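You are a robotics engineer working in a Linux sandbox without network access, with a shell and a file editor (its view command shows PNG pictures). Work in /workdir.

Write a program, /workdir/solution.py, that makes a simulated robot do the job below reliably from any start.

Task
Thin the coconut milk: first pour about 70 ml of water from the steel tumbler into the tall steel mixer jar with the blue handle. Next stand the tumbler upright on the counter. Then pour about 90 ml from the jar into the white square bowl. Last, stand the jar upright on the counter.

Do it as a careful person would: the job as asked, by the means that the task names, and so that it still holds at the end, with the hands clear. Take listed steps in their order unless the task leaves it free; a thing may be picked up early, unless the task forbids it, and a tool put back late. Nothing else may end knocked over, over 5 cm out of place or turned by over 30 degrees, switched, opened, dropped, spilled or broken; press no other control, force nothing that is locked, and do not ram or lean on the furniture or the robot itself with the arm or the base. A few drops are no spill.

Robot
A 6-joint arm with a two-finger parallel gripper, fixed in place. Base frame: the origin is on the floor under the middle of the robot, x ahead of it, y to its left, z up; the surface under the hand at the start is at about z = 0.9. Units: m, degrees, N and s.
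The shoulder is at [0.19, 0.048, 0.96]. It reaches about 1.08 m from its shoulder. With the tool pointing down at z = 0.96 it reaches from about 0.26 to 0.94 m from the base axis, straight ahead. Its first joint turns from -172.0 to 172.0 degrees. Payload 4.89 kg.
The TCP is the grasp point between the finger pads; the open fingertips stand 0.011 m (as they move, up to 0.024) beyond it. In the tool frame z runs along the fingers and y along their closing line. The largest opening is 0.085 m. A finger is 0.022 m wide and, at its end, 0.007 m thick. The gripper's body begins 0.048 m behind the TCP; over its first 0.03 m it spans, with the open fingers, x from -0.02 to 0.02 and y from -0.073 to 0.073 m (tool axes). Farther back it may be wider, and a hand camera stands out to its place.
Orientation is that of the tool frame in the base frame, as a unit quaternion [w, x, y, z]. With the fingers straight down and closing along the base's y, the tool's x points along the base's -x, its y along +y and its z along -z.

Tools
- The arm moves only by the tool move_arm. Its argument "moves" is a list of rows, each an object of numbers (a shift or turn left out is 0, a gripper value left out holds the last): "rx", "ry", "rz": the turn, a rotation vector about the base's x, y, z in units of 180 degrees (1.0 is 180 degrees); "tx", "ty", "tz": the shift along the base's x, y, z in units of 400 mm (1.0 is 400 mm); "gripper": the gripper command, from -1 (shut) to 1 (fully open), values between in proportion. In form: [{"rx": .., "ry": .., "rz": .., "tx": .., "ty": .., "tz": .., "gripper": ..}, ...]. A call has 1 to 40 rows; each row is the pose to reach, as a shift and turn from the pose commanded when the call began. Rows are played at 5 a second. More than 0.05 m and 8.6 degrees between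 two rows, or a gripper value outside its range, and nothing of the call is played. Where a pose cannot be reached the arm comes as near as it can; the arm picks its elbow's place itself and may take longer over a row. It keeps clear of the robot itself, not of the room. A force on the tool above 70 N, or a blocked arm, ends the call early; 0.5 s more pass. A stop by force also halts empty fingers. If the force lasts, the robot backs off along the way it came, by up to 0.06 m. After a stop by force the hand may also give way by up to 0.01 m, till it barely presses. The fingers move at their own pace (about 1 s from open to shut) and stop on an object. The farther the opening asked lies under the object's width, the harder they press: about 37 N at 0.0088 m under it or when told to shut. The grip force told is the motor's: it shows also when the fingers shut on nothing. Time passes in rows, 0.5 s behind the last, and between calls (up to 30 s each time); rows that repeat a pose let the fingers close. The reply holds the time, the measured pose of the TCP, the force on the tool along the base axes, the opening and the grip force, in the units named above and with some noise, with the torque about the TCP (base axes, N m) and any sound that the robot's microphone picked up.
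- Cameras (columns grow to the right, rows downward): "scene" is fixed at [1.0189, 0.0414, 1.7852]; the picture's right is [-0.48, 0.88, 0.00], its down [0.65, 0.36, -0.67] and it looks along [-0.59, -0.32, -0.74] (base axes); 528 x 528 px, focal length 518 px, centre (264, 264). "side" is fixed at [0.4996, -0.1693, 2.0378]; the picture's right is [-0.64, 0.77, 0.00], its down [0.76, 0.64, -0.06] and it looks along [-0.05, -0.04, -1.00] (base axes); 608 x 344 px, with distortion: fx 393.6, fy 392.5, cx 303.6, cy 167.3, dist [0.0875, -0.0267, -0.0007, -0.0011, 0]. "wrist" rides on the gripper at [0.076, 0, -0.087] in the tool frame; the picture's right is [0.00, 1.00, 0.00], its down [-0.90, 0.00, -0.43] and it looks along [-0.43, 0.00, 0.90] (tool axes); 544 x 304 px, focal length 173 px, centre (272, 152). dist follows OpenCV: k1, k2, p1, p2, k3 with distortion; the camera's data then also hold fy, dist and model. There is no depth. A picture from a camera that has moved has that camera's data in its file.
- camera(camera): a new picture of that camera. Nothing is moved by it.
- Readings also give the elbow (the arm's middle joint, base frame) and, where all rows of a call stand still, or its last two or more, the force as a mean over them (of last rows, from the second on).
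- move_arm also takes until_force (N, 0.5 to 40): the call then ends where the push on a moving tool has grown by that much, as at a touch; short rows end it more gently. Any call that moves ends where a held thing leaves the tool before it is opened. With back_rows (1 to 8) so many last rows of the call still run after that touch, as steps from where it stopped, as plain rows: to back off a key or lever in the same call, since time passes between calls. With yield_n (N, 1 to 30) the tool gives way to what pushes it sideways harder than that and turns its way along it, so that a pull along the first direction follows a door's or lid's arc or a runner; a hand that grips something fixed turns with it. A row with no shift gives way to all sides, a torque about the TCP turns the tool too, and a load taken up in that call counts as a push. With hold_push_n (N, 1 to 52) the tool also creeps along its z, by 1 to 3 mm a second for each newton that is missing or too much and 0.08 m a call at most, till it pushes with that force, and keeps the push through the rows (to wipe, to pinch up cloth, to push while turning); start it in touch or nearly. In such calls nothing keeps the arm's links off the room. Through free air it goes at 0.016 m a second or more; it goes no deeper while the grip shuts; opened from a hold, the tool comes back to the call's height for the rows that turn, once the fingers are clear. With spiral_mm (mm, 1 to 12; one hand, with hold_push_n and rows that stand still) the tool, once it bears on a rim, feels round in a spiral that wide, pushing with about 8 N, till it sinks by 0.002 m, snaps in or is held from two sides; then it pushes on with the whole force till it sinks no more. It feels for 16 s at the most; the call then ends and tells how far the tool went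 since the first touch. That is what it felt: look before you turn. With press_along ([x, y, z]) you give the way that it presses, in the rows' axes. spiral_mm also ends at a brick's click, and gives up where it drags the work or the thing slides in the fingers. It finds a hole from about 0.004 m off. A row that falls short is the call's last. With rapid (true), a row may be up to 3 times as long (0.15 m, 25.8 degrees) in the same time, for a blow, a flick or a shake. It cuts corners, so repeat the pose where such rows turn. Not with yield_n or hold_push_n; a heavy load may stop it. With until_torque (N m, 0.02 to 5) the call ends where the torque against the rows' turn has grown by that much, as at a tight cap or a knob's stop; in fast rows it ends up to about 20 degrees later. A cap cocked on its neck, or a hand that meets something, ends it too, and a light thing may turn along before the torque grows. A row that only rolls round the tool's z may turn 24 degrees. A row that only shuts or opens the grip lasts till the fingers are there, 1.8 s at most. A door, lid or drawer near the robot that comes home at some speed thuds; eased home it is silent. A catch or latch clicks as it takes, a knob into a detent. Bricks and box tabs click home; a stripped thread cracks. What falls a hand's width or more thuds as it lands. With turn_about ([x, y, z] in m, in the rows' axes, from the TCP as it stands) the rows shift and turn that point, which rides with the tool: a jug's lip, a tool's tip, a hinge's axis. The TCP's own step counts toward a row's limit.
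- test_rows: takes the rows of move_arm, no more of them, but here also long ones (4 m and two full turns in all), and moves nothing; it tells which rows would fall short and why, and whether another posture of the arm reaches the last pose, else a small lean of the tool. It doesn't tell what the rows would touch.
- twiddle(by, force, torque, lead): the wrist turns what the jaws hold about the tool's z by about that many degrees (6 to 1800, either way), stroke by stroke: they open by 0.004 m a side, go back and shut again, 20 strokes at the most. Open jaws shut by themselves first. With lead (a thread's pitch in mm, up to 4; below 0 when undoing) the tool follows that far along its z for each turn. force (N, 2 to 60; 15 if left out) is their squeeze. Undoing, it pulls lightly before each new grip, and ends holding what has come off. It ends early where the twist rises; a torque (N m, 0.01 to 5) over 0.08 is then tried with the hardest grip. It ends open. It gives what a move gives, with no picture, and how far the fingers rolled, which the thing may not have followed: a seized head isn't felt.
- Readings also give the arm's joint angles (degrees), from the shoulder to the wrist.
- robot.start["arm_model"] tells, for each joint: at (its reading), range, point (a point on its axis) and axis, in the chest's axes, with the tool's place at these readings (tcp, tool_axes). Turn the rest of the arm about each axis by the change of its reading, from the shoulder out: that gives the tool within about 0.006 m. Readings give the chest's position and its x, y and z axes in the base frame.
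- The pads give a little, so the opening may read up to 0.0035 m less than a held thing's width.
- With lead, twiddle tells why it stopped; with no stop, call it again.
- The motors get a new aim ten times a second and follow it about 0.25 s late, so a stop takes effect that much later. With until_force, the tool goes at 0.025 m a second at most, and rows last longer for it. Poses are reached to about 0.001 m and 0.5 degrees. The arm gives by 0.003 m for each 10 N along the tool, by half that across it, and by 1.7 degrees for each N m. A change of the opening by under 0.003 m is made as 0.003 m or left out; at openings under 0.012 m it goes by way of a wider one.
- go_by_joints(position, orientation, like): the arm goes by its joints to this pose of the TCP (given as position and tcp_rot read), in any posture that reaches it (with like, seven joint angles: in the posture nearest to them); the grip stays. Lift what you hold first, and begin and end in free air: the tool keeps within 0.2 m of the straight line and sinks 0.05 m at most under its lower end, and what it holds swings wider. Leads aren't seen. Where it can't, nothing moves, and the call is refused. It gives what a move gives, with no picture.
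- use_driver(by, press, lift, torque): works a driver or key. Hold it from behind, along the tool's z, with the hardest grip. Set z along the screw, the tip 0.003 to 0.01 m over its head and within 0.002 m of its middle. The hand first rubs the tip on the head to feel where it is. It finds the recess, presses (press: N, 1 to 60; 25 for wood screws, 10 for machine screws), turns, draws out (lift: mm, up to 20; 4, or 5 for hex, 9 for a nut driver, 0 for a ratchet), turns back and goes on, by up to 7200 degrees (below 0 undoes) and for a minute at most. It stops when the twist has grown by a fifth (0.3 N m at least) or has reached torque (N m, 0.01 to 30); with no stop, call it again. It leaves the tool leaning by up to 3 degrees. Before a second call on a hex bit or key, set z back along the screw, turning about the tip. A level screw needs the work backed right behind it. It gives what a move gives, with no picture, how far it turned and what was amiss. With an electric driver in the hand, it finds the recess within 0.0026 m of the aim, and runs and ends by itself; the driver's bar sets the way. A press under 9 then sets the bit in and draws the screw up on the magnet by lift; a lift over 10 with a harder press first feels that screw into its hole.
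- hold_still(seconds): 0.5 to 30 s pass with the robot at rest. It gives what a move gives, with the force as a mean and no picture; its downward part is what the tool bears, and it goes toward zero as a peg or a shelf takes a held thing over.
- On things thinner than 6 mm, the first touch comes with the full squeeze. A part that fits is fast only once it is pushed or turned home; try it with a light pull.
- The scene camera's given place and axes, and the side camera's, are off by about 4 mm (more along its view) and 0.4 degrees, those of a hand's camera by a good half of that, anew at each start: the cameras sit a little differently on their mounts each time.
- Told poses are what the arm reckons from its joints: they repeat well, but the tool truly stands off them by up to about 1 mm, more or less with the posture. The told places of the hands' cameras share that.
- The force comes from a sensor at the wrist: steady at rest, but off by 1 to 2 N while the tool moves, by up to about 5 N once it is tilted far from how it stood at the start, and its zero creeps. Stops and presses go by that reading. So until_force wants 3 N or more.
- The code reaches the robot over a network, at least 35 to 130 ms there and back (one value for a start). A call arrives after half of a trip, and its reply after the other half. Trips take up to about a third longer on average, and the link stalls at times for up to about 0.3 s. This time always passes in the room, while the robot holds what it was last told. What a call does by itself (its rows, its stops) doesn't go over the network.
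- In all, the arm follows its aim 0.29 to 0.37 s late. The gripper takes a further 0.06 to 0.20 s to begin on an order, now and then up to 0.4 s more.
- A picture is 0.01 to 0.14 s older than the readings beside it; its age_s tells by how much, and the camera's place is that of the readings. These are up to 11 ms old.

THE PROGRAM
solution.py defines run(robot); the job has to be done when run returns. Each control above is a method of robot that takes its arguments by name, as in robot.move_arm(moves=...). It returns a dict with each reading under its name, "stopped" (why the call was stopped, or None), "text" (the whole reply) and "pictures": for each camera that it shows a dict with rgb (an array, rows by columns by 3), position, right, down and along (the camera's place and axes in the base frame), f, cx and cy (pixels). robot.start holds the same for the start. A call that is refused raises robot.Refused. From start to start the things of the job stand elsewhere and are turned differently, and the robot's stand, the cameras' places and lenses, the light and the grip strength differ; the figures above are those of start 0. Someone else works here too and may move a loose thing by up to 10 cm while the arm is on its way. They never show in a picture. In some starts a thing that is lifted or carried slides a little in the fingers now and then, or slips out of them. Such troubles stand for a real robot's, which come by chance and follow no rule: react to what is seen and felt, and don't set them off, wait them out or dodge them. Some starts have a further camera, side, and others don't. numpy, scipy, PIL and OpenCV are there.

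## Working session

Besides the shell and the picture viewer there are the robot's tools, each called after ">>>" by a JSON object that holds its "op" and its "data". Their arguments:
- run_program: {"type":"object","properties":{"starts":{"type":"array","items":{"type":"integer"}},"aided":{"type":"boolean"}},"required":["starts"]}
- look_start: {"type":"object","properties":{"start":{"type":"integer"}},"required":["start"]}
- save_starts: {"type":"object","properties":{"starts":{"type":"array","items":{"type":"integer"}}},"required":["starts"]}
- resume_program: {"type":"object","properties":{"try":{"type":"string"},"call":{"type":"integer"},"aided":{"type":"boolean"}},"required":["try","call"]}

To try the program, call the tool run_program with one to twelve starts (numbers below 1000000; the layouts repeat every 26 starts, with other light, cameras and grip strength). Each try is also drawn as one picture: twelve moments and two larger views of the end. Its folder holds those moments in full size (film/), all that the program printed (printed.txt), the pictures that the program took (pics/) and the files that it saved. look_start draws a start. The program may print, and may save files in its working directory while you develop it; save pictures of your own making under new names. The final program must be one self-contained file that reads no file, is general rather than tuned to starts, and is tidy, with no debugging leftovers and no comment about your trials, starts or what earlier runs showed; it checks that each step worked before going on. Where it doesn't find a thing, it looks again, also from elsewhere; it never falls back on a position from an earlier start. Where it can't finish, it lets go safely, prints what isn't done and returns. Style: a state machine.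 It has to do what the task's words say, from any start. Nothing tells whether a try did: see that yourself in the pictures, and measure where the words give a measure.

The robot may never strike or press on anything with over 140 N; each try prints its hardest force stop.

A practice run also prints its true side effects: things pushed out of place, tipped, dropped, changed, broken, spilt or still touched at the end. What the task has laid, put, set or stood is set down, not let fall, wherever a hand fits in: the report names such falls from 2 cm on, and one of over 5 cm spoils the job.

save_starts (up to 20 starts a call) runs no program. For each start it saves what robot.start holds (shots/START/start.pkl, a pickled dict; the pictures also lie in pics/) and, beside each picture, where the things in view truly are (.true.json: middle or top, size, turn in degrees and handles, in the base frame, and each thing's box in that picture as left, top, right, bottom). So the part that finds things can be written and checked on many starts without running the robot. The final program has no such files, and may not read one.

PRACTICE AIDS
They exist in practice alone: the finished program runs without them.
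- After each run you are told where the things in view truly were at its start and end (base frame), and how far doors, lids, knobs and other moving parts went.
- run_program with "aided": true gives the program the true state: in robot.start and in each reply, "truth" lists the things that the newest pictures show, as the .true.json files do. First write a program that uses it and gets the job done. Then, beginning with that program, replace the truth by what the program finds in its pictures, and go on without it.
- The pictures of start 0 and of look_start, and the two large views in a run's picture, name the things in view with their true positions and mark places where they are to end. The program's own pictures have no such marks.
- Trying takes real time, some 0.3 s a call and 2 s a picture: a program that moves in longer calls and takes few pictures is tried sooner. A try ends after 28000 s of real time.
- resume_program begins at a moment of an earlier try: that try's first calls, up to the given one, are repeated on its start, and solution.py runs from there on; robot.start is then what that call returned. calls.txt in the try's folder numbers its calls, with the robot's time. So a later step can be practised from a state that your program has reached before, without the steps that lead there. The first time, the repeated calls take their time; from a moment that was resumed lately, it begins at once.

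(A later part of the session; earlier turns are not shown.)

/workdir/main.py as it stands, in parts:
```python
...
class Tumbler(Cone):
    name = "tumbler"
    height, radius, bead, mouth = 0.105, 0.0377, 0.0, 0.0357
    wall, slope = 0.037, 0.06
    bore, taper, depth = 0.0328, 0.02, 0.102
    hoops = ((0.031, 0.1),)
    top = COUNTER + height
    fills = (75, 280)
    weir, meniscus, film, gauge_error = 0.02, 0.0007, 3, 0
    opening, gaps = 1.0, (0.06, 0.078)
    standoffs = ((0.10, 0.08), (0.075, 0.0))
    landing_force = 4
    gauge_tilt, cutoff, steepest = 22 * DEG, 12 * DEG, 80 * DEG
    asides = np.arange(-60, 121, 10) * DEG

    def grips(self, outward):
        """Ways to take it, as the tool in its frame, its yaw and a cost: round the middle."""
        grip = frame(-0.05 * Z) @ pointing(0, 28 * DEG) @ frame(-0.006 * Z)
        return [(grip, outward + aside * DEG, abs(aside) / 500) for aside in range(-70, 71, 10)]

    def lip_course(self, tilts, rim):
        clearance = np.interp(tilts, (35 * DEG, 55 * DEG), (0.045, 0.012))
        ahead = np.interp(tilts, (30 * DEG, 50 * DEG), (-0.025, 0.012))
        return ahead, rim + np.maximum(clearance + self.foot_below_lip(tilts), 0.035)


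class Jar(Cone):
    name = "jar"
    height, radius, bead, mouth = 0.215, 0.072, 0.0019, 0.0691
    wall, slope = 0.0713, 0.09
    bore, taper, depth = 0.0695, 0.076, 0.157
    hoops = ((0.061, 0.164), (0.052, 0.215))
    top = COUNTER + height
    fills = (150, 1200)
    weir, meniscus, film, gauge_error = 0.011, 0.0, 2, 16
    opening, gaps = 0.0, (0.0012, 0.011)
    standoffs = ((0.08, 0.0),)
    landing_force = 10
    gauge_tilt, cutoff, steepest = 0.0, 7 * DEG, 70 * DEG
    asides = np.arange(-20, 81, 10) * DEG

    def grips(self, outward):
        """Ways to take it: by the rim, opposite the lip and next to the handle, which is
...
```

```bash
cd /workdir && sed -n 420,800p main.py
```

```text
            scatter = np.linalg.qr(np.vstack([0.23 * offsets, 0.39 * scatter]), mode="r")
            mean = best.mean(0)
        pose = pose @ frame(mean[:3], mean[3:])
        return float(self.match(pose, lines, blurs[-1])), pose

    def guesses(self, vessel, area, count):
        """The likeliest poses of a standing vessel within an area, by its rim alone."""
        (x0, y0), (x1, y1) = area
        grid = np.mgrid[x0:x1:0.005, y0:y1:0.005].reshape(2, -1).T
        grid = grid[self.shows(place_of(vessel.standing(grid)))]
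        if len(grid):
            grid = grid[vessel.could_be_at(self, vessel.standing(grid))]
        if not len(grid):
            return []
        poses = np.concatenate([vessel.standing(grid, yaw) for yaw in vessel.yaws])
        supports = self.match(poses, vessel.rim(), 3 if self.pose[2, 3] < vessel.top + 0.3 else 1.5)
        found = []
        while len(found) < count and supports.max() > 0:
            found.append(poses[supports.argmax()])
            supports[spread_out(place_of(poses) - place_of(found[-1])) < 0.02] = 0
        return found

    def settle(self, vessel, pose):
        """Refines a standing pose in a distant view."""
        spread = (0.004, 0.004, 0, 0, 0, vessel.yaw_spread)
        return self.refine(vessel, pose, spread, (1.5, 1.5, 0.8, 0.8))

    def pinpoint(self, vessel, pose):
        """Refines a standing pose in a close view, where the size tells the distance."""
        spread = (0.003, 0.003, 0.003, 0, 0, vessel.yaw_spread)
        blurs = (3, 3, 1.5, 1.5, 1.5, 0.8, 0.8, 0.8, 0.5, 0.5, 0.5)
        return best_of(self.refine(vessel, pose, spread, blurs[2 * k:], k) for k in range(2))

    def follow(self, vessel, pose, grip):
        """The pose of a held vessel, which may have slid or swung between the pads."""
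        def merit(fit):
            distance, angle = apart(pose, fit[1])
            return fit[0] - 2.5 * distance - 0.2 * angle

        slips = np.mgrid[-0.044:0.0441:0.004, -0.016:0.0401:0.004, -36:37:4].reshape(3, -1).T
        slips = frame(slips[:, :1] * X + slips[:, 1:2] * Z, slips[:, 2:] * DEG * Y)
        poses = pose @ grip @ slips @ np.linalg.inv(grip)
        poses = poses[between(poses, pose @ grip)[:, 2, 3] < 0.012]
        slipped = poses[np.argsort(-self.match(poses, vessel.rim(), 3))[:2]]
        spread = np.array([0.002, 0.002, 0.002, 0.02, 0.02, 0])
        blurs = (3, 3, 1.5, 1.5, 1.5, 0.8, 0.8, 0.8, 0.8, 0.5, 0.5, 0.5)
        fits = [self.refine(vessel, start, spread, blurs) for start in (pose, *slipped)]
        fits += [self.refine(vessel, start, spread / 2, blurs[3:], 1)
                 for start in (pose, max(fits, key=merit)[1])]
        return max(fits, key=merit)

    def misses(self, vessel, held, held_pose):
        """Tells whether a vessel's rim is absent where it should show beside a held one."""
        rim = transform(vessel.pose, vessel.rim(96))
        behind = held.hides(self.eye_in(held_pose), transform(np.linalg.inv(held_pose), rim[:, 0]))
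        free = self.shows(rim[:, 0]) & ~behind
        shifts = frame(np.mgrid[-8:9, -8:9, 0:1].reshape(3, -1).T / 1000)
        return free.mean() > 0.25 and self.match(shifts, rim[free], 0.8).max() < 0.35

    def shore_support(self, vessel, pose, amounts):
        """The support for each of some amounts of liquid in a vessel."""
        up = pose[2, :3]
        levels = vessel.level(np.arccos(min(up[2], 1)), amounts)
        lines, shows = vessel.shore(up, levels, self.eye_in(pose))
        lines = transform(pose, lines)
        lengths = shows * np.linalg.norm(np.diff(self.pixels(lines), axis=-2)[..., 0, :], axis=-1)
        return dot(self.support(lines, 0.8), lengths) / (lengths.sum(-1) + 20)


def best_of(fits):
    return max(fits, key=lambda fit: fit[0], default=(0.0, None))


class Eyes:
    """The cameras. Close looks also tell how the wrist camera truly sits on its mount."""
    CAMERA = np.array([0.076, 0, -0.087])
    SURE, SURE_IN_HAND = 0.3, 0.15

    def __init__(self, robot):
        self.robot = robot
        self.first = {name: View(picture) for name, picture in robot.start["pictures"].items()}
        self.fixed = [name for name in self.first if name != "wrist"]
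        self.mount = np.eye(4)
        self.equations = [(0.25 * axis, 0.0) for axis in (X, Y, Z)]
        self.sightings = {}

    def view(self, camera="wrist"):
        picture = self.robot.camera(camera=camera)["pictures"][camera]
        return View(picture, self.mount) if camera == "wrist" else View(picture)

    def fixed_views(self):
        return [self.view(camera) for camera in self.fixed]

    @staticmethod
    def appraise(vessel, views, guess):
        """How well distant views agree on a standing vessel near a guess, and its pose there."""
        fits = [view.settle(vessel, guess) for view in views if view.shows(place_of(guess))]
        return sum(max(support - 0.2, -0.05) for support, _ in fits), best_of(fits)[1]

    def search(self, vessel, views, area):
        """Merit and pose for the places in an area where a vessel may stand, the best first."""
        places = [self.appraise(vessel, views, guess)
                  for view in views for guess in view.guesses(vessel, area, 3)]
        return sorted((place for place in places if place[0] > 0.05), key=lambda place: -place[0])

    def shows_elsewhere(self, vessel):
        """Tells whether the fixed cameras see a vessel best in a place where it newly appears."""
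        for merit, pose in self.search(vessel, self.fixed_views(), vessel.surroundings())[:1]:
            if spread_out(place_of(pose) - place_of(vessel.pose)) > 0.025:
                before, _ = self.appraise(vessel, [self.first[name] for name in self.fixed], pose)
                return merit > max(before, 0.1) + 0.1
        return False

    def sight(self, vessel, view, in_hand=False):
        """Updates a standing vessel's pose from a close view. Gives how far that moved it,
        or None where it is not to be seen."""
        was = place_of(vessel.pose)
        guesses = [vessel.pose] + view.guesses(vessel, vessel.surroundings(), 2)
        fits = [view.pinpoint(vessel, guess) for guess in guesses]
        support, pose = best_of(fit for fit in fits if abs(fit[1][2, 3] - vessel.top) < 0.016)
        if support < (self.SURE_IN_HAND if in_hand else self.SURE):
            return None
        seen = between(view.pose, pose)
        self.calibrate(vessel, view.told[:3, :3], place_of(view.told @ seen))
        view.pose = view.told @ self.mount
        vessel.pose = vessel.standing(place_of(view.pose @ seen)[:2], bearing(pose[:3, 0]))
        return spread_out(place_of(vessel.pose) - was)

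    def calibrate(self, vessel, axes, place):
        """Shifts the mount so that rims lie at their height, and in one place from all sides."""
        self.equations.append((axes[2], vessel.top - place[2]))
        if vessel in self.sightings:
            earlier_axes, earlier_place = self.sightings[vessel]
            turned, moved = axes - earlier_axes, earlier_place - place
            if spread_out(moved - turned @ place_of(self.mount)) < 0.008 * np.linalg.norm(turned):
                self.equations += zip(turned[:2], moved[:2])
        self.sightings[vessel] = axes, place
        rows, values = map(np.array, zip(*self.equations))
        self.mount = frame(np.linalg.lstsq(rows, values, rcond=None)[0])


# ---------------------------------------------------------------- the arm

class Arm:
    """Moves the tool along planned paths, and keeps track of the pose last commanded."""
    SHOULDER = np.array([0.06, 0, 0.96])
    UPPER, FORE, OFFSET, WRIST, HAND = 0.425, 0.392, 0.134, 0.1, 0.242
    LOWEST = np.array([-170, -95, 2, -66, 12, -175]) * DEG
    HIGHEST = np.array([170, 112, 164, 273, 168, 175]) * DEG
    HAND_BALLS = np.array(
        [(0, 0, -z, 0.044) for z in (0.085, 0.12, 0.16, 0.2, 0.24, 0.27)]
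        + [(0.076, y, -0.1, 0.027) for y in (-0.025, 0, 0.025)]
        + [(0, side * y, z, radius) for side in (-1, 1) for y, z, radius in
           ((0.055, -0.055, 0.025), (0.052, -0.025, 0.018), (0.047, 0, 0.014))])

    def __init__(self, robot):
        self.robot = robot
        self.reading = robot.start
        self.pose = self.measured()

    def measured(self):
        turn = Rotation.from_quat(np.roll(self.reading["tcp_rot"], -1))
        return frame(self.reading["position"], turn.as_rotvec())

    def joints(self, poses):
        """The joint angles for tool poses, elbow up. Out of reach the elbow is straight."""
        x, z = poses[..., :3, 0], poses[..., :3, 2]
        wrist = place_of(poses) - self.HAND * z - self.SHOULDER
        q1 = bearing(wrist) - np.arcsin(self.OFFSET / np.maximum(spread_out(wrist), self.OFFSET))
        ahead, left = heading(q1), heading(q1 + np.pi / 2)
        dip = np.arctan2(-dot(z, ahead), -z[..., 2])
        link = np.cos(dip)[..., None] * ahead - np.sin(dip)[..., None] * Z
        end = wrist - self.WRIST * link
        bend = (dot(end, ahead) ** 2 + end[..., 2] ** 2 - self.UPPER ** 2 - self.FORE ** 2)
        q3 = np.arccos(np.clip(bend / (2 * self.UPPER * self.FORE), -1, 1))
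        q2 = (np.arctan2(dot(end, ahead), end[..., 2])
              - np.arctan2(self.FORE * np.sin(q3), self.UPPER + self.FORE * np.cos(q3)))
        q4 = (q2 + q3 - dip + 76 * DEG) % (2 * np.pi) - 76 * DEG
        q5 = np.arccos(np.clip(dot(z, left), -1, 1))
        q6 = np.arctan2(dot(x, np.cross(link, z)), -dot(x, link))
        return np.stack([q1, q2, q3, q4, q5, q6], -1)

    def skeleton(self, joints):
        """The tool's poses for rows of joint angles, and the limbs as ends and radius."""
        q1, q2, q3, q4, q5, q6 = joints.T[..., None]
        ahead, left = heading(q1[:, 0]), heading(q1[:, 0] + np.pi / 2)
        dip = q2 + q3 - q4
        link = np.cos(dip) * ahead - np.sin(dip) * Z
        elbow = self.SHOULDER + self.UPPER * (np.sin(q2) * ahead + np.cos(q2) * Z)
        end = elbow + self.FORE * (np.sin(q2 + q3) * ahead + np.cos(q2 + q3) * Z)
        wrist = end + self.OFFSET * left
        poses = (frame(wrist + self.WRIST * link, q1 * Z) @ frame(turn=dip * Y)
                 @ frame(turn=(np.pi / 2 - q5) * X) @ frame(turn=np.pi * Y)
                 @ frame(self.HAND * Z, q6 * Z))
        return poses, ((self.SHOULDER + 0.138 * left, elbow + 0.138 * left, 0.06),
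                       (elbow - 0.02 * left, elbow + 0.18 * left, 0.075),
                       (elbow, end, 0.05), (end, wrist, 0.048),
                       (wrist - 0.02 * link, wrist + 0.06 * link, 0.045))

    def clearance(self, joints, obstacles):
        """For each row of joint angles, the arm's distance from the counter and the obstacles."""
        poses, limbs = self.skeleton(joints)
        centres = np.concatenate([transform(poses, self.HAND_BALLS[:, :3])]
                                 + [np.linspace(a, b, 8, axis=1) for a, b, _ in limbs], 1)
        radii = np.concatenate([self.HAND_BALLS[:, 3]] + [[radius] * 8 for _, _, radius in limbs])
        distance = np.where(centres[..., 0] > COUNTER_AREA[0][0], centres[..., 2] - COUNTER, 1)
        for *top, radius in obstacles:
            beside, above = spread_out(centres - top) - radius, centres[..., 2] - top[2]
            distance = np.minimum(distance, np.hypot(np.maximum(beside, 0), np.maximum(above, 0)))
        return (distance - radii).min(1)

    def strain(self, poses, obstacles):
        """A cost for coming near joint limits and obstacles; infinite for an impossible path."""
        joints = self.joints(poses)
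        room = np.minimum(joints - self.LOWEST, self.HIGHEST - joints).min(0) / (30 * DEG)
        if room.min() < 0.1 or np.any(np.abs(np.diff(joints, axis=0)) > 100 * DEG):
            return np.inf
        room = np.append(room, self.clearance(joints, obstacles).min() / 0.04)
        return np.inf if room.min() < 0.1 else float((1 / np.minimum(room, 1) - 1).sum())

    def play(self, poses, gripper=None, **options):
        """One call with a row for each pose. Tells whether it ended at a touch."""
        rows = np.hstack([(place_of(poses) - place_of(self.pose)) / 0.4,
                          turn_of(poses @ np.linalg.inv(self.pose)) / np.pi])
        grip = {} if gripper is None else {"gripper": gripper}
        moves = [dict(zip(("tx", "ty", "tz", "rx", "ry", "rz"), row), **grip)
                 for row in rows.tolist()]
        try:
            self.reading = self.robot.move_arm(moves=moves, **options)
        except self.robot.Refused as refusal:
            self.wait(0.5)
            self.pose = self.measured()
            raise Trouble(f"a move was refused ({refusal})") from refusal
        stopped = self.reading["stopped"]
        distance, angle = apart(self.measured(), poses[-1])
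        short = distance > 0.015 or angle > 5 * DEG
        self.pose = self.measured() if stopped or short else poses[-1]
        if stopped and "until_force" in options:
            return True
        if stopped or short:
            raise Trouble(stopped or "the arm fell short of its goal")
        return False

    def sweep(self, path, stride=0.045, twist=8 * DEG, rows_per_call=ROWS_PER_CALL):
        """Merges into path(t) and follows it from 0 to 1, starting and stopping gently."""
        gap = between(path(np.zeros(1)), self.pose)

        def joined(t):
            return path(t) @ shares_of(gap, 1 - t)

        t = np.linspace(0, 1, 81)
        poses = joined(t)
        distance, angle = apart(poses[:-1], poses[1:])
        rows = np.append(0, np.cumsum(1.5 * np.maximum(distance / stride, angle / twist) + 1e-6))
        calls = int(np.ceil(max(rows[-1] / rows_per_call, angle.sum() / (170 * DEG))))
        count = max(int(np.ceil(rows[-1] / calls)), 2)
        for call in range(calls):
            done = (call + ease(np.arange(1, count + 1) / count)) / calls
            self.play(joined(np.interp(done * rows[-1], rows, t)))

    def glide(self, goal, stride=0.025, twist=4 * DEG):
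        self.sweep(lambda t: goal, stride, twist)

    def travel(self, goal, obstacles):
        """Takes the empty hand to a pose by way of the joints, rising over the obstacles."""
        start, end = self.joints(self.pose), self.joints(goal)

        def course(t, rise):
            t = t[:, None]
            lifted = rise * ease(3 * np.minimum(t, 1 - t)) * np.array([0, -1, 0, -1, 0, 0])
            return start + ease(1.4 * t - 0.2) * (end - start) + lifted

        for rise in np.array([0, 8, 16, 28, 40]) * DEG:
            room = self.clearance(course(np.linspace(0, 1, 60), rise), obstacles)
            if room.min() > min(0.04, room[0] - 0.002, room[-1] - 0.002):
                return self.sweep(lambda t: self.skeleton(course(t, rise))[0])
        raise Trouble("there is no clear way for the arm")

    def set_fingers(self, opening):
        self.play(np.array([self.pose] * 2), opening)

    def wait(self, seconds):
        self.reading = self.robot.hold_still(seconds=seconds)

    def feel_down(self, depth, force):
        """Lowers the tool till it bears on something. Tells whether it did."""
        drops = np.linspace(0, -depth, min(int(depth / 0.003), ROWS_PER_CALL) + 1)[1:, None]
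        return self.play(frame(drops * Z) @ self.pose, until_force=force)


# ---------------------------------------------------------------- the job

class Pour:
    """One of the job's pours: what is asked, how the source is handled, and what is done."""

    def __init__(self, source, target, wanted):
        self.source, self.target, self.wanted = source, target, wanted
        self.planned_grip = self.grip = self.yaw = self.azimuth = None
        self.tilt = 0.0
        self.carried = False
        self.doubted_place = np.zeros(3)
        self.full = self.content = None
        self.poured = 0.0
        self.rounds = 0

    def missing(self):
        return self.wanted - self.poured

    def enough(self, doubt=0):
        return self.missing() < 0.12 * self.wanted + doubt

    def home(self):
        return frame(place_of(self.source.pose), self.yaw * Z)

    def standoffs(self):
        """The tool's stations on its way to the grip."""
        return [frame(up * Z) @ self.home() @ self.grip @ frame(-back * Z)
                for back, up in self.source.standoffs]

    def tilted(self, tilts):
        """The tool's poses with the source tilted over the target."""
        return self.source.pouring(self.target, self.azimuth, tilts) @ self.grip

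    def tilt_at(self, tool):
        axis = (tool @ np.linalg.inv(self.grip))[:3, 2]
        return np.arctan2(dot(axis, heading(self.azimuth)), axis[2])

    def carrying(self, t):
        """The tool's poses from above the source's place (0) to the target (1)."""
        t = np.asarray(t, float)[..., None]
        end = place_of(self.source.pouring(self.target, self.azimuth, 0))
        start = np.append(place_of(self.source.pose)[:2], end[2])
        yaw = self.yaw + t * (self.azimuth - self.yaw)
        return frame(start + t * (end - start), yaw * Z) @ self.grip

    def course(self):
        return np.concatenate([self.standoffs(), [self.home() @ self.grip],
                               self.carrying(np.linspace(0, 1, 10)),
                               self.tilted(np.linspace(0, self.source.steepest, 8))])

    def stages(self, peak):
        """Rows of tilts for each stage of a round: up to the peak in steps, and briskly back."""
        onset = self.source.brimming_tilt(self.content)
        rest = self.source.brimming_tilt(self.content - self.missing()) - self.source.cutoff
        ends = [self.tilt] + [onset + share * (peak - onset) for share in (0.1, 0.6, 1)] + [rest]
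        return [a + (b - a) * ease(np.arange(1, 8) / 7) for a, b in zip(ends, ends[1:])]

    def outflow(self, stages):
        """What the stages let out, with the pauses that follow them."""
        held = [np.pad(tilts, (0, pause), "edge") for tilts, pause in zip(stages, (6, 6, 3, 3))]
        return self.source.outflow(self.content, np.concatenate(held))

    def schedule(self):
        """The stages that let out what is missing."""
        wanted = self.missing() + (0 if self.rounds else self.source.film)
        peaks = self.source.brimming_tilt(self.content - wanted - np.linspace(0, 80, 12))
        outflows = [self.outflow(self.stages(peak)) for peak in peaks]
        return self.stages(np.interp(wanted, outflows, peaks))


class Job:
    """The state machine. Each state does one step, checks it, and gives the next state."""
    MOST_SETBACKS = 8
    MOST_ROUNDS = 4
    MOVED = 0.02

    def __init__(self, robot):
        self.arm, self.eyes = Arm(robot), Eyes(robot)
        self.resting_pose = self.arm.pose
        self.tumbler, self.jar, self.bowl = self.vessels = Tumbler(), Jar(), Bowl()
        self.pours = [Pour(self.tumbler, self.jar, 70), Pour(self.jar, self.bowl, 90)]
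        self.at_source = False
        self.setbacks = 0

    @property
    def pour(self):
        return self.pours[0]

    def run(self):
        state = self.survey
        while state:
```

```bash
cd /workdir && sed -n 800,1200p main.py; cat dev/hooks.py; cat build.py
```

```text
        while state:
            try:
                state = state()
            except Trouble as trouble:
                print(f"Setback in '{state.__name__}': {trouble}.")
                self.setbacks += 1
                state = self.recover if self.setbacks <= self.MOST_SETBACKS + 3 else self.give_up

    # -- helpers

    def obstacles(self, but=None):
        """The vessels, and the crowded back of the counter beyond the bowl."""
        known = [vessel for vessel in self.vessels if vessel.pose is not None]
        found = [part for vessel in known if vessel is not but for part in vessel.obstacles()]
        if self.bowl in known:
            found.append((self.bowl.pose[0, 3] + 10.1, self.bowl.pose[1, 3], COUNTER + 0.15, 10))
        return found

    def outward(self, vessel):
        return bearing(place_of(vessel.pose) - self.arm.SHOULDER)

    def look_down_on(self, spot, height, choice=0):
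        """Takes the wrist camera above a spot. Later choices look from other sides."""
        now, options = self.arm.joints(self.arm.pose), []
        for azimuth, slant in itertools.product(np.arange(0, 360, 15) * DEG, (0, 20 * DEG)):
            camera = spot + height * (Z - np.tan(slant) * heading(azimuth))
            pose = frame(camera) @ pointing(azimuth, 78 * DEG - slant) @ frame(-Eyes.CAMERA)
            way = np.abs(self.arm.joints(pose) - now).max()
            options.append((way + 6 * slant + self.arm.strain(pose[None], self.obstacles()), pose))
        options = sorted((option for option in options if option[0] < np.inf), key=lambda o: o[0])
        if not options:
            return None
        self.arm.travel(options[min(6 * choice, len(options) - 1)][1], self.obstacles())
        return self.eyes.view()

    def confirm(self, vessel, choice=0):
        """Looks at a vessel from close above. Gives the view, or None where it is not there."""
        for _ in range(3):
            height = 0.22 if vessel is self.jar else 0.2
            view = self.look_down_on(place_of(vessel.pose), height, choice)
            moved = self.eyes.sight(vessel, view) if view else None
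            if moved is None:
                return None
            if moved < self.MOVED:
                vessel.inspected = vessel is not self.jar or vessel.find_handle(view)
                return view if vessel.inspected else None
        return None

    def find(self, vessel):
        """Looks for a vessel where it is thought to be, then from elsewhere all over the counter."""
        view = vessel.pose is not None and (self.confirm(vessel) or self.confirm(vessel, 1))
        if view:
            return view
        for azimuth in (-25, -55, 5, 35):
            spot = self.arm.SHOULDER + 0.55 * heading(azimuth * DEG)
            views = [self.look_down_on(spot, 0.45)] + self.eyes.fixed_views()
            for _, pose in self.eyes.search(vessel, list(filter(None, views)), COUNTER_AREA)[:2]:
                vessel.pose = pose
                view = self.confirm(vessel)
                if view:
                    return view
        vessel.pose = None
        self.setbacks += 3
        raise Trouble(f"the {vessel.name} is nowhere seen standing upright")

    def holding(self):
        low, high = self.pour.source.gaps
        return low < self.arm.reading["finger_gap"] < high and self.arm.reading["finger_force"] > 5

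    def see_grip(self):
        """Sees how the source sits in the fingers. Gives the view and the source's pose, or None."""
        pour = self.pour
        if not self.holding():
            raise Trouble(f"the {pour.source.name} is not in the fingers")
        for _ in range(2):
            view = self.eyes.view()
            expected = self.arm.pose @ np.linalg.inv(pour.grip)
            support, pose = view.follow(pour.source, expected, pour.grip)
            if support > Eyes.SURE_IN_HAND:
                pour.grip = between(pose, self.arm.pose)
                return view, pose
        return None

    def check_grip(self):
        seen = self.see_grip()
        if not seen:
            raise Trouble(f"the {self.pour.source.name} is not seen in the fingers")
        return seen

    def check_firm_grip(self):
        view, pose = self.check_grip()
        distance, angle = apart(self.pour.planned_grip, self.pour.grip)
        if distance > 0.018 or angle > 14 * DEG:
            raise Trouble(f"the {self.pour.source.name} has slid in the fingers")
        return view, pose

    def has_swung(self):
        """Tells whether the source has turned between the pads since it was last seen."""
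        pour = self.pour
        expected = self.arm.pose @ np.linalg.inv(pour.grip)
        _, pose = self.eyes.view().follow(pour.source, expected, pour.grip)
        return dot(pose[:3, 2], expected[:3, 2]) < np.cos(2.5 * DEG)

    def doubt_target(self):
        """Has the target looked for again, unless that has already found it in this place."""
        pour, place = self.pour, place_of(self.pour.target.pose)
        if spread_out(place - pour.doubted_place) > self.MOVED:
            pour.doubted_place = place
            raise Trouble(f"the {pour.target.name} is not seen where it was")

    def tilt_to(self, tilt):
        pour, start = self.pour, self.pour.tilt
        if tilt or start:
            self.arm.sweep(lambda t: pour.tilted(start + t * (tilt - start)), 0.018, 3.5 * DEG, 15)
            pour.tilt = tilt

    def gauge(self, low, high):
        """Reads what the held source contains, or None where its shoreline does not show."""
        amounts = np.arange(max(low, 5), high, 0.5)
        for _ in range(3):
            self.arm.wait(2)
            seen = [self.check_grip() for _ in range(3)]
            supports = np.array([view.shore_support(self.pour.source, pose, amounts)
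                                 for view, pose in seen])
            readings = amounts[supports.argmax(1)]
            if np.ptp(readings) < 2 + 0.012 * readings.mean():
                break
        return float(np.median(readings)) if supports.max(1).mean() > 0.15 else None

    # -- states

    def survey(self):
        for vessel in self.vessels:
            places = self.eyes.search(vessel, self.eyes.first.values(), COUNTER_AREA)
            vessel.pose = places[0][1] if places else None
        return self.inspect

    def inspect(self):
        for vessel in (self.pour.target, self.pour.source):
            if not vessel.inspected:
                self.find(vessel)
        return self.plan

    def plan(self):
        """Picks the grip and the direction of the pour. The source keeps to the open part of the
        counter, which lies toward the robot and the tumbler."""
        pour, options = self.pour, []
        obstacles = self.obstacles(but=pour.source)
        side = np.sign(self.outward(pour.target) - self.outward(self.tumbler))
        for grip, yaw, cost in pour.source.grips(self.outward(pour.source)):
            for aside in side * pour.source.asides:
                swing = (self.outward(pour.target) + aside - yaw) % (2 * np.pi)
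                for turn in (swing, swing - 2 * np.pi):
                    pour.grip, pour.yaw, pour.azimuth = grip, yaw, yaw + turn
                    strain = self.arm.strain(pour.course(), obstacles)
                    detour = 0.05 * abs(turn) + max(abs(aside) - 60 * DEG, 0)
                    options.append((cost + strain + detour, grip, yaw, yaw + turn))
        cost, pour.grip, pour.yaw, pour.azimuth = min(options, key=lambda option: option[0])
        if cost == np.inf:
            raise Trouble(f"the arm cannot bring the {pour.source.name} to the {pour.target.name}")
        pour.planned_grip, pour.tilt = pour.grip, 0.0
        return self.reach

    def reach(self):
        """Closes in on the source, looking again at every station."""
        pour, source = self.pour, self.pour.source
        self.arm.travel(pour.standoffs()[0], self.obstacles())
        self.arm.set_fingers(source.opening)
        for station in range(len(source.standoffs) + 1):
            if station:
                self.at_source = True
                self.arm.glide((pour.standoffs() + [pour.home() @ pour.grip])[station])
            moved = self.eyes.sight(source, self.eyes.view(), station == len(source.standoffs))
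            if moved is None or moved > self.MOVED:
                raise Trouble(f"the {source.name} is no longer where it was")
        if moved > 0.002:
            self.arm.glide(pour.home() @ pour.grip)
        return self.grasp

    def grasp(self):
        self.eyes.sightings.pop(self.pour.source, None)
        self.arm.set_fingers(-1.0)
        if not self.holding():
            self.arm.wait(0.5)
        if not self.holding():
            raise Trouble(f"the fingers missed the {self.pour.source.name}")
        return self.lift

    def lift(self):
        rise = self.pour.carrying(0)[2, 3] - self.arm.pose[2, 3]
        self.arm.glide(self.pour.carrying(0), stride=rise / 9)
        self.check_firm_grip()
        return self.carry

    def carry(self):
        pour = self.pour
        pour.carried = True
        self.arm.sweep(pour.carrying, 0.03, 6 * DEG)
        self.check_firm_grip()
        if self.eyes.shows_elsewhere(pour.target):
            self.doubt_target()
        return self.measure if pour.content is None else self.aim

    def measure(self):
        """Reads what the source holds, and so how much has left it."""
        pour, source = self.pour, self.pour.source
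        self.tilt_to(source.gauge_tilt)
        span = (pour.full - 1.8 * pour.wanted, pour.full + 15) if pour.full else source.fills
        left = self.gauge(*span) or pour.content
        if left is None:
            raise Trouble(f"no liquid is seen in the {source.name}")
        pour.full, pour.content = pour.full or left, pour.content or left
        pour.poured = pour.full - left - source.film if pour.rounds else 0.0
        done = pour.enough(source.gauge_error) or pour.rounds >= self.MOST_ROUNDS
        return self.bring_back if done else self.aim

    def aim(self):
        """Tilts till the liquid is near the lip, and makes sure that the target is below."""
        pour = self.pour
        brink = pour.source.brimming_tilt(pour.content) - 7 * DEG
        self.tilt_to(brink)
        view, pose = self.check_firm_grip()
        if view.misses(pour.target, pour.source, pose):
            self.doubt_target()
        self.tilt_to(brink)
        return self.tip

    def tip(self):
        """One round of pouring, which is cut short where the source turns in the fingers."""
        pour = self.pour
        *early, last, back = stages = pour.schedule()
        left = pour.content - pour.outflow(stages)
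        pour.content, pour.rounds = None, pour.rounds + 1
        for tilts in early:
            self.arm.play(pour.tilted(tilts))
            pour.tilt = tilts[-1]
            if self.has_swung():
                return self.measure
        self.arm.play(pour.tilted(last))
        self.arm.play(pour.tilted(back))
        pour.tilt, pour.content = back[-1], left
        return self.measure

    def bring_back(self):
        pour = self.pour
        self.tilt_to(0.0)
        if pour.carried:
            t = np.linspace(0, 1, 50)
            distance, angle = apart(pour.carrying(t), self.arm.pose)
            start = t[np.argmin(distance + 0.1 * angle)]
            self.arm.sweep(lambda s: pour.carrying(start * (1 - s)), 0.03, 6 * DEG)
            pour.carried = False
        return self.set_down

    def set_down(self):
        pour = self.pour
        height = 0.012 if self.see_grip() else 0.05
        self.arm.glide(frame(height * Z) @ pour.home() @ pour.grip)
        if not self.arm.feel_down(height + 0.02, pour.source.landing_force):
            raise Trouble(f"the {pour.source.name} did not meet the counter")
        return self.release

    def release(self):
        source = self.pour.source
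        self.arm.set_fingers(source.opening)
        start = self.arm.pose
        for back, up in reversed(source.standoffs):
            self.arm.glide(frame(up * Z) @ start @ frame(-back * Z))
        self.at_source = self.pour.carried = False
        return self.check_standing

    def check_standing(self):
        pour = self.pour
        moved = self.eyes.sight(pour.source, self.eyes.view())
        if moved is None or moved > self.MOVED:
            self.find(pour.source)
        return self.check_bowl if pour.target is self.bowl and pour.rounds else self.review

    def check_bowl(self):
        pour, bowl = self.pour, self.bowl
        bowl.content = pour.poured
        view = self.confirm(bowl) or self.confirm(bowl, 1)
        if view:
            amounts = np.arange(0, 250, 0.5)
            supports = view.shore_support(bowl, view.pinpoint(bowl, bowl.pose)[1], amounts)
            if supports.max() > 0.3:
                bowl.content = 0.75 * amounts[supports.argmax()] + 0.25 * pour.poured
                pour.full += bowl.content - pour.poured
                pour.poured = bowl.content
        return self.review

    def review(self):
        pour = self.pour
        if not pour.enough():
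            spent = pour.rounds >= self.MOST_ROUNDS or self.setbacks > self.MOST_SETBACKS
            return self.give_up if spent else self.inspect
        print(f"Poured about {pour.poured:.0f} ml from the {pour.source.name} into the "
              f"{pour.target.name}; the {pour.source.name} stands upright.")
        self.pours.pop(0)
        return self.inspect if self.pours else self.retire

    def retire(self):
        self.arm.travel(self.resting_pose, self.obstacles())

    def recover(self):
        """Puts down what is held, and has everything looked at afresh."""
        if not self.pours:
            return None
        for vessel in self.vessels:
            vessel.inspected = False
        if self.at_source and self.holding():
            if self.pour.carried:
                tilt = self.pour.tilt_at(self.arm.pose)
                self.pour.tilt = tilt if tilt > 10 * DEG else 0.0
            return self.bring_back
        if self.at_source:
            return self.release
        return self.inspect if self.setbacks <= self.MOST_SETBACKS else self.give_up

    def give_up(self):
        for pour in self.pours:
            print(f"Not done: {pour.wanted} ml from the {pour.source.name} into the "
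                  f"{pour.target.name} (about {pour.poured:.0f} ml are poured).")


def run(robot):
    Job(robot).run()


# ================================================================ DEV HOOKS
import pickle, time
np.set_printoptions(precision=4, suppress=True, linewidth=200)
CAL = __CAL__
LOG = []
G = {"n": 0, "state": "start", "job": None}


def log(*a):
    j = G["job"]
    with open("log.txt", "a") as f:
        f.write("%6.1f %-14s " % (j.arm.reading["time_s"] if j else 0, G["state"]) + " ".join(str(x) for x in a) + "\n")


def wrap(cls, name):
    def deco(fn):
        orig = getattr(cls, name)
        def w(*a, **k):
            return fn(orig, *a, **k)
        w.__name__ = name
        setattr(cls, name, w)
    return deco


@wrap(Eyes, "view")
def _(orig, s, camera="wrist"):
    o = s.robot.camera(camera=camera)
    j = G["job"]
    G["n"] += 1
    p = j.pours[0] if j.pours else None
    o.update(reading={k: v for k, v in j.arm.reading.items() if k != "pictures"}, tool=j.arm.pose, mount=s.mount,
             vessels={v.name: v.pose for v in j.vessels},
             pour=p and {k: (v.name if isinstance(v, Vessel) else v) for k, v in vars(p).items()})
    pickle.dump(o, open("p%03d_%s_%s.pkl" % (G["n"], G["state"], camera), "wb"))
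    picture = o["pictures"][camera]
    v = View(picture, s.mount) if camera == "wrist" else View(picture)
    v.n = G["n"]
    return v


@wrap(Eyes, "sight")
def _(orig, s, vessel, view, *a):
    r = orig(s, vessel, view, *a)
    sup = view.pinpoint(vessel, vessel.pose)[0]
    log("#%d sight" % view.n, vessel.name, "moved", r and round(r * 1e3, 1), "sup %.2f" % sup, place_of(vessel.pose), "mount", 1e3 * place_of(s.mount), turn_of(s.mount) / DEG)
    return r


@wrap(View, "follow")
def _(orig, s, vessel, pose, grip):
    sup, p = orig(s, vessel, pose, grip)
    d = between(pose, p)
    r = G["job"].arm.reading
    log("#%d follow sup %.2f" % (s.n, sup), "d", (1e3 * place_of(d)).round(1), (turn_of(d) / DEG).round(2), "tilt %.2f" % (np.arccos(min(p[2, 2], 1)) / DEG), "gap", r["finger_gap"], r["finger_force"], "F", r["contact_force"])
    return sup, p


@wrap(View, "shore_support")
def _(orig, s, vessel, pose, amounts):
    r = orig(s, vessel, pose, amounts)
    log("#%d shore %s %.1f ml sup %.2f" % (s.n, vessel.name, amounts[r.argmax()], r.max()))
    return r


@wrap(View, "misses")
def _(orig, s, vessel, held, held_pose):
    rim = transform(vessel.pose, vessel.rim(96))
    behind = held.hides(s.eye_in(held_pose), transform(np.linalg.inv(held_pose), rim[:, 0]))
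    free = s.shows(rim[:, 0]) & ~behind
    shifts = frame(np.mgrid[-8:9, -8:9, 0:1].reshape(3, -1).T / 1000)
    m = s.match(shifts, rim[free], 0.8) if free.any() else np.zeros(1)
    log("#%d misses free %.2f sup %.2f" % (s.n, free.mean(), m.max()), place_of(shifts[m.argmax()]))
    return orig(s, vessel, held, held_pose)


@wrap(Eyes, "search")
def _(orig, s, vessel, views, area):
    r = orig(s, vessel, views, area)
    log("search", vessel.name, [(round(m, 2), place_of(p)[:2].round(3).tolist()) for m, p in r[:4]])
    return r


@wrap(Arm, "play")
def _(orig, s, poses, *a, **k):
    t0 = time.time()
    try:
        return orig(s, poses, *a, **k)
    finally:
        if time.time() - t0 > 30:
            log("SLOW call: %d rows, %.0f s" % (len(poses), time.time() - t0))
        if "sound" in s.reading["text"] or s.reading["stopped"] and "until_force" not in k:
            log("REPLY", s.reading["stopped"], [l for l in s.reading["text"].split("\n") if "sound" in l])


@wrap(Pour, "schedule")
def _(orig, s):
    t = orig(s)
    log("schedule content %.1f missing %.1f" % (s.content, s.missing()), "from %.1f brim %.1f" % (s.tilt / DEG, s.source.brimming_tilt(s.content) / DEG), (np.array(t)[:, -1] / DEG).round(2))
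    return t


def weigh(j, tag, n):
    arm, src = j.arm, j.pour.source
    base, ws = arm.pose, []
    for k in range(n):
        arm.glide(frame((0.005 if src is j.tumbler else 0.011) * Z) @ base)
        arm.wait(2)
        arm.wait(0.5)
        a = arm.reading["mean force"][2]
        arm.set_fingers(src.opening if src is j.tumbler else -0.6)
        arm.wait(0.5)
        b = arm.reading["mean force"][2]
        ws.append((b - a) / 9.81e-3)
        arm.glide(base)
        arm.set_fingers(-1.0)
    msg = "WEIGH %s %s %.1f +- %.1f g %s" % (src.name, tag, np.mean(ws), np.std(ws) / np.sqrt(max(n - 1, 1)), np.round(ws))
    print(msg)
    log(msg)


for _name in ("survey inspect plan reach grasp lift carry sound aim measure tip check_amount bring_back set_down release "
              "check_standing check_bowl review retire recover give_up").split():
    if hasattr(Job, _name):
        def _state(orig, s, _name=_name):
            G["state"], G["job"] = _name, s
            t0 = time.process_time()
            try:
                r = orig(s)
            except Trouble as e:
                log("TROUBLE", e)
                raise
            p = s.pours[0] if s.pours else None
            extra = ""
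            if _name == "plan":
                extra = "az %.0f yaw %.0f" % (p.azimuth / DEG, p.yaw / DEG)
            if _name in ("sound", "measure", "tip", "check_bowl"):
                extra = "full %.1f model %.1f poured %.1f" % (p.full or 0, p.content or 0, p.poured)
                if _name != "tip":
                    print(_name, p.source.name, extra)
            if _name == "set_down":
                extra = "landed dz %.1f F %s" % (1e3 * ((s.arm.pose @ np.linalg.inv(p.grip))[2, 3] - p.source.top), s.arm.reading["contact_force"])
            log("done cpu %.1f" % (time.process_time() - t0), extra)
            if CAL and (_name == "grasp" and p.source.name not in G or _name == "set_down" and p.rounds):
                G[p.source.name] = 1
                weigh(s, _name, CAL)
            return r
        wrap(Job, _name)(_state)
import sys
cal=sys.argv[1] if len(sys.argv)>1 else '0'
extra=''.join(open(f).read() for f in sys.argv[2:])
open('solution.py','w').write(open('main.py').read()+open('dev/hooks.py').read().replace('__CAL__',cal)+extra)
```

```bash
cd /workdir && sed -i 's/weir, meniscus, film, gauge_error = 0.02, 0.0007, 3, 0/weir, meniscus, film, gauge_error = 0.02, 0.0005, 3, 0/; s/weir, meniscus, film, gauge_error = 0.011, 0.0, 2, 16/weir, meniscus, film, gauge_error = 0.011, -0.0007, 2, 16/' main.py && grep -n "weir, meniscus" main.py && time python3 mock.py 0 1 2 3 4 5 6 7 8 9 10 11 12 13 14 15 2>&1 | tail -40; python3 build.py 0; cat c18.py
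```

```text
226:    weir, meniscus, film, gauge_error = 0.02, 0.0005, 3, 0
252:    weir, meniscus, film, gauge_error = 0.011, -0.0007, 2, 16
Traceback (most recent call last):
  File "/workdir/mock.py", line 65, in <module>
    with contextlib.redirect_stdout(f): r,info,cpu=dry(st,world)
                                                   ~~~^^^^^^^^^^
  File "/workdir/mock.py", line 57, in dry
    job.run(); return r,info,time.process_time()-t0
    ~~~~~~~^^
  File "/workdir/main.py", line 802, in run
    state = state()
  File "/workdir/main.py", line 972, in reach
    moved = self.eyes.sight(source, self.eyes.view(), station == len(source.standoffs))
TypeError: patch.<locals>.sight() takes 3 positional arguments but 4 were given
from main import *
def out(V,c,ends):
    p=Pour(V,None,0); p.content=c; e=np.array(ends)*DEG
    return p.outflow([a+(b-a)*ease(np.arange(1,8)/7) for a,b in zip(e,e[1:])])
T=[(180,[46.5,53.97,61.48,67.48,51.63],103.5),(171,[47.3,54.81,62.25,68.19,52.32],102),(158,[50.9,58.41,65.8,71.72,55.64],75.5),(156.5,[51,58.49,65.89,71.81,55.72],73)]
J=[(512.5,[55.5,61.92,64.08,65.82,57.5],397.5),(510.5,[54.9,61.3,63.43,65.13,56.85],415)]
if __name__=='__main__':
  for V,D,ms in((Tumbler(),T,(.0007,.001,.0012,.0015)),(Jar(),J,(-.0006,-.0004,-.0002,0))):
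    for m in ms:
        V.meniscus=m; print(V.name,m,[round(c-out(V,c,e)-l,1) for c,e,l in D])
real	0m0.954s
user	0m1.036s
sys	0m0.083s
```

```bash
cd /workdir && cat mock.py
```

```text
"""Dry run of the motion logic with cheated eyes."""
import sys,time,pickle,importlib
import main as M
from main import *
class Robot:
    class Refused(Exception): pass
    def __init__(s,start,world):
        s.start=dict(start); s.pose=frame(start['position'],Rotation.from_quat(np.roll(start['tcp_rot'],-1)).as_rotvec())
        s.w=world; s.gap=0.085; s.force=0; s.t=0; s.calls=0; s.held=None; s.log=[]; s.pics=0
    def reading(s,stopped=None):
        q=Rotation.from_matrix(s.pose[:3,:3]).as_quat()
        return dict(position=list(place_of(s.pose)),tcp_rot=list(np.roll(q,1)),finger_gap=s.gap,finger_force=s.force,stopped=stopped,time_s=s.t,contact_force=[0,0,0],moment=[0,0,0],**{'mean force':[0,0,0]})
    def move_arm(s,moves,**kw):
        assert 1<=len(moves)<=40,len(moves)
        prev=base=s.pose; s.calls+=1
        for m in moves:
            p=frame(turn=np.pi*np.array([m['rx'],m['ry'],m['rz']]))@base; p[:3,3]=place_of(base)+0.4*np.array([m['tx'],m['ty'],m['tz']])
            d,a=apart(prev,p); k=3 if kw.get('rapid') else 1
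            if d>0.05*k or a>8.6*DEG*k: raise s.Refused(f'row too long {d} {a/DEG}')
            prev=s.pose=p; s.t+=0.2; s.log.append(p)
            if s.held:
                s.w[s.held]=p@s.rel
                if 'until_force' in kw and s.w[s.held][2,3]<s.top: s.t+=.5; return s.reading('touch')
        g=moves[-1].get('gripper')
        if g is not None:
            s.gap=(g+1)*0.0425; s.force=0; s.held=None; s.t+=1
            if g<-0.9:
                for n,gap in(('tumbler',0.068),('jar',0.004)):
                    if np.linalg.norm(place_of(s.w[n])-place_of(p))<0.08: s.held=n; s.rel=between(p,s.w[n]); s.gap=gap; s.top=s.w[n][2,3]
                s.force=30
        s.t+=0.5; return s.reading()
    def hold_still(s,seconds): s.t+=seconds+.5; return s.reading()
    def camera(s,camera): s.t+=0.2; s.pics+=1; return {'pictures':{camera:None}}
    def test_rows(s,moves): return {'would fall short':'none'}
def patch(r):
    class V:
        def __init__(s,*a): pass
        def follow(s,v,pose,grip): return 0.8,r.w[v.name]@frame(turn=(bearing((np.linalg.inv(r.w[v.name])@pose)[:3,0]))*Z)
        def shore_support(s,v,pose,am): 
            p=r.job.pour; c=p.content if (p.content and v is p.source) else dict(tumbler=160,jar=510,bowl=90)[v.name]
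            return np.exp(-(am-c)**2/50)
        def misses(s,*a): return False
        def pinpoint(s,v,p): return 1,p
        def __getattr__(s,k): raise AttributeError(k)
    M.View=V
    M.Eyes.search=lambda s,v,views,area:[(1,frame(np.r_[np.random.uniform(-1,1,2)*0.01,0])@r.w[v.name])]
    def sight(s,v,view):
        d=spread_out(place_of(v.pose)-place_of(r.w[v.name])); v.pose=r.w[v.name].copy(); return d
    M.Eyes.sight=sight; M.Jar.find_handle=lambda s,v:True
def dry(start,world,verbose=False):
    r=Robot(start,world); patch(r); t0=time.process_time(); r.job=job=M.Job(r)
    info=[]
    pl=job.plan
    def plan():
        o=pl(); p=job.pour; info.append('%s az %4.0f turn %4.0f strain %.2f'%(p.source.name,(p.azimuth/DEG+180)%360-180,(p.azimuth-p.yaw)/DEG,job.arm.strain(p.course(),job.obstacles(but=p.source)))); return o
    plan.__name__='plan'; job.plan=plan
    job.run(); return r,info,time.process_time()-t0
if __name__=='__main__':
    from t_find import truth
    import io,contextlib
    for s in map(int,sys.argv[1:]):
        st=pickle.load(open(f'shots/{s}/start.pkl','rb')); T=truth(s)
        world={v.name:v.standing(T[v.name][0][:2],T[v.name][1]*DEG) for v in (Tumbler(),Jar(),Bowl())}
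        f=io.StringIO()
        with contextlib.redirect_stdout(f): r,info,cpu=dry(st,world)
        print(s,'t %.0f calls %d pics %d cpu %.1f'%(r.t,r.calls,r.pics,cpu),info,[l for l in f.getvalue().split('\n') if l.startswith(('Set','Not'))][:3])
```

```bash
cd /workdir && sed -i 's/def sight(s,v,view):/def sight(s,v,view,*a):/' mock.py && time python3 mock.py 0 1 2 3 4 5 6 7 8 9 10 11 12 13 14 15 2>&1 | tail -40; python3 build.py 0
```

```text
0 t 141 calls 48 pics 39 cpu 0.9 ['tumbler az   20 turn    2 strain 0.71', 'jar az   49 turn   89 strain 0.18'] []
1 t 144 calls 48 pics 39 cpu 0.9 ['tumbler az  -20 turn    5 strain 0.41', 'jar az   60 turn   32 strain 0.56'] []
2 t 152 calls 48 pics 39 cpu 0.9 ['tumbler az    4 turn   18 strain 1.00', 'jar az   49 turn  101 strain 0.18'] []
3 t 140 calls 47 pics 39 cpu 0.9 ['tumbler az  -18 turn    6 strain 0.37', 'jar az   60 turn   90 strain 0.56'] []
4 t 149 calls 48 pics 39 cpu 0.9 ['tumbler az  -63 turn   39 strain 0.68', 'jar az   64 turn   71 strain 0.56'] []
5 t 151 calls 48 pics 39 cpu 0.9 ['tumbler az    7 turn   -1 strain 0.80', 'jar az   43 turn   68 strain 0.07'] []
6 t 152 calls 48 pics 39 cpu 1.0 ['tumbler az   -8 turn   12 strain 0.42', 'jar az   74 turn  156 strain 1.53'] []
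7 t 145 calls 48 pics 39 cpu 0.9 ['tumbler az   17 turn   -9 strain 0.75', 'jar az   49 turn  -86 strain 0.18'] []
8 t 147 calls 48 pics 39 cpu 0.8 ['tumbler az   -2 turn   11 strain 0.76', 'jar az   64 turn   74 strain 0.56'] []
9 t 146 calls 48 pics 39 cpu 0.8 ['tumbler az  -18 turn   14 strain 0.48', 'jar az   49 turn   90 strain 0.18'] []
10 t 145 calls 48 pics 39 cpu 0.6 ['tumbler az   -5 turn    8 strain 0.38', 'jar az   57 turn  -37 strain 1.04'] []
11 t 138 calls 48 pics 39 cpu 0.8 ['tumbler az   21 turn   -1 strain 0.79', 'jar az   43 turn   -3 strain 0.07'] []
12 t 145 calls 48 pics 39 cpu 0.9 ['tumbler az  -16 turn   17 strain 0.62', 'jar az   49 turn   85 strain 0.18'] []
13 t 151 calls 48 pics 39 cpu 0.8 ['tumbler az  -14 turn    1 strain 0.33', 'jar az   56 turn  -53 strain 0.92'] []
14 t 145 calls 48 pics 37 cpu 0.9 ['tumbler az   10 turn    2 strain 0.72', 'jar az   43 turn   77 strain 0.07'] []
15 t 157 calls 50 pics 39 cpu 0.9 ['tumbler az  -18 turn   -0 strain 0.51', 'jar az   64 turn  175 strain 0.63'] []
real	0m14.465s
user	0m14.443s
sys	0m0.184s
```

>>> {"op": "run_program", "data": {"starts": [12,13,14,15]}}

```text
start 12: the program ran to its end; ended at 180 s after 91 calls; force stops 0; side effects: none; picture: runs/018_start12/film.png
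truly, at the start (base frame, m): steel tumbler middle [0.348, -0.563, 0.953], turned 17.0 degrees; mixer jar middle [0.463, -0.264, 1.008], turned 99.0 degrees; black granite counter top [0.8, -0.35, 0.9], turned -90.0 degrees; square bowl middle [0.741, -0.133, 0.932], turned -79.0 degrees
truly, at the end (base frame, m): steel tumbler middle [0.349, -0.563, 0.953], turned 17.0 degrees; mixer jar middle [0.461, -0.264, 1.008], turned 103.0 degrees; black granite counter top [0.8, -0.35, 0.9], turned -90.0 degrees; square bowl middle [0.741, -0.133, 0.932], turned -79.0 degrees
truly, parts that move: top right counter unit drawer slides from 0 (shut) to 475 (open) mm: 0 at the start, 0 to 0 on the way, 0 at the end
measure tumbler full 169.5 model 169.5 poured 0.0
measure tumbler full 169.5 model 96.5 poured 65.5
Poured about 66 ml from the tumbler into the jar; the tumbler stands upright.
measure jar full 514.0 model 514.0 poured 0.0
measure jar full 514.0 model 422.0 poured 93.5
check_bowl jar full 505.8 model 422.0 poured 85.2
Poured about 85 ml from the jar into the bowl; the jar stands upright.

start 13: the program ran to its end; ended at 190 s after 91 calls; force stops 0; side effects: none; picture: runs/018_start13/film.png
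truly, at the start (base frame, m): steel tumbler middle [0.617, -0.794, 0.953], turned -27.0 degrees; mixer jar middle [0.582, -0.471, 1.008], turned -1.0 degrees; black granite counter top [0.85, -0.4, 0.9], turned -90.0 degrees; square bowl middle [0.791, -0.183, 0.932], turned -79.0 degrees
truly, at the end (base frame, m): steel tumbler middle [0.617, -0.794, 0.953], turned -27.0 degrees; mixer jar middle [0.579, -0.472, 1.008], turned -2.0 degrees; black granite counter top [0.85, -0.4, 0.9], turned -90.0 degrees; square bowl middle [0.791, -0.183, 0.932], turned -79.0 degrees
truly, parts that move: mixer speed dial turns from 0 (shut) to 105 (open) degrees: -0 at the start, -0 to -0 on the way, -0 at the end; mixer coupler turns from 0 (shut) to 360 (open) degrees: -0 at the start, -0 to -0 on the way, -0 at the end; socket switch turns from -8 (shut) to 8 (open) degrees: 8 at the start, 8 to 8 on the way, 8 at the end; top left counter unit drawer slides from 0 (shut) to 475 (open) mm: 0 at the start, 0 to 0 on the way, 0 at the end
measure tumbler full 161.5 model 161.5 poured 0.0
measure tumbler full 161.5 model 88.5 poured 71.0
Poured about 71 ml from the tumbler into the jar; the tumbler stands upright.
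measure jar full 506.0 model 506.0 poured 0.0
measure jar full 506.0 model 414.0 poured 90.0
check_bowl jar full 499.2 model 414.0 poured 83.2
Poured about 83 ml from the jar into the bowl; the jar stands upright.

start 14: the program ran to its end; ended at 178 s after 89 calls; force stops 0; side effects: none; picture: runs/018_start14/film.png
truly, at the start (base frame, m): steel tumbler middle [0.4, -0.626, 0.953], turned 24.0 degrees; mixer jar middle [0.449, -0.116, 1.008], turned 101.0 degrees; black granite counter top [0.8, -0.3, 0.9], turned -90.0 degrees; square bowl middle [0.741, -0.083, 0.932], turned -79.0 degrees
truly, at the end (base frame, m): steel tumbler middle [0.4, -0.627, 0.953], turned 24.0 degrees; mixer jar middle [0.446, -0.117, 1.008], turned 108.0 degrees; black granite counter top [0.8, -0.3, 0.9], turned -90.0 degrees; square bowl middle [0.741, -0.083, 0.932], turned -79.0 degrees
truly, parts that move: top right counter unit drawer slides from 0 (shut) to 475 (open) mm: 0 at the start, 0 to 0 on the way, 0 at the end; second right counter unit drawer slides from 0 (shut) to 475 (open) mm: 0 at the start, 0 to 0 on the way, 0 at the end
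measure tumbler full 187.5 model 187.5 poured 0.0
measure tumbler full 187.5 model 114.5 poured 68.5
Poured about 68 ml from the tumbler into the jar; the tumbler stands upright.
measure jar full 514.0 model 514.0 poured 0.0
measure jar full 514.0 model 422.0 poured 81.0
check_bowl jar full 512.9 model 422.0 poured 79.9
Poured about 80 ml from the jar into the bowl; the jar stands upright.

start 15: the program ran to its end; ended at 188 s after 93 calls; force stops 0; side effects: none; picture: runs/018_start15/film.png
truly, at the start (base frame, m): steel tumbler middle [0.465, -0.65, 0.953], turned 37.0 degrees; mixer jar middle [0.438, -0.412, 1.008], turned 114.0 degrees; black granite counter top [0.85, -0.3, 0.9], turned -90.0 degrees; square bowl middle [0.791, -0.083, 0.932], turned -79.0 degrees
truly, at the end (base frame, m): steel tumbler middle [0.465, -0.65, 0.953], turned 37.0 degrees; mixer jar middle [0.436, -0.414, 1.008], turned 113.0 degrees; black granite counter top [0.85, -0.3, 0.9], turned -90.0 degrees; square bowl middle [0.791, -0.083, 0.932], turned -79.0 degrees
truly, parts that move: top right counter unit drawer slides from 0 (shut) to 475 (open) mm: 0 at the start, 0 to 0 on the way, 0 at the end; second right counter unit drawer slides from 0 (shut) to 475 (open) mm: 0 at the start, 0 to 0 on the way, 0 at the end; mixer speed dial turns from 0 (shut) to 105 (open) degrees: -0 at the start, -0 to -0 on the way, -0 at the end
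measure tumbler full 150.0 model 150.0 poured 0.0
measure tumbler full 150.0 model 77.0 poured 71.0
Poured about 71 ml from the tumbler into the jar; the tumbler stands upright.
measure jar full 513.0 model 513.0 poured 0.0
measure jar full 513.0 model 421.0 poured 86.5
check_bowl jar full 511.9 model 421.0 poured 85.4
Poured about 85 ml from the jar into the bowl; the jar stands upright.
```

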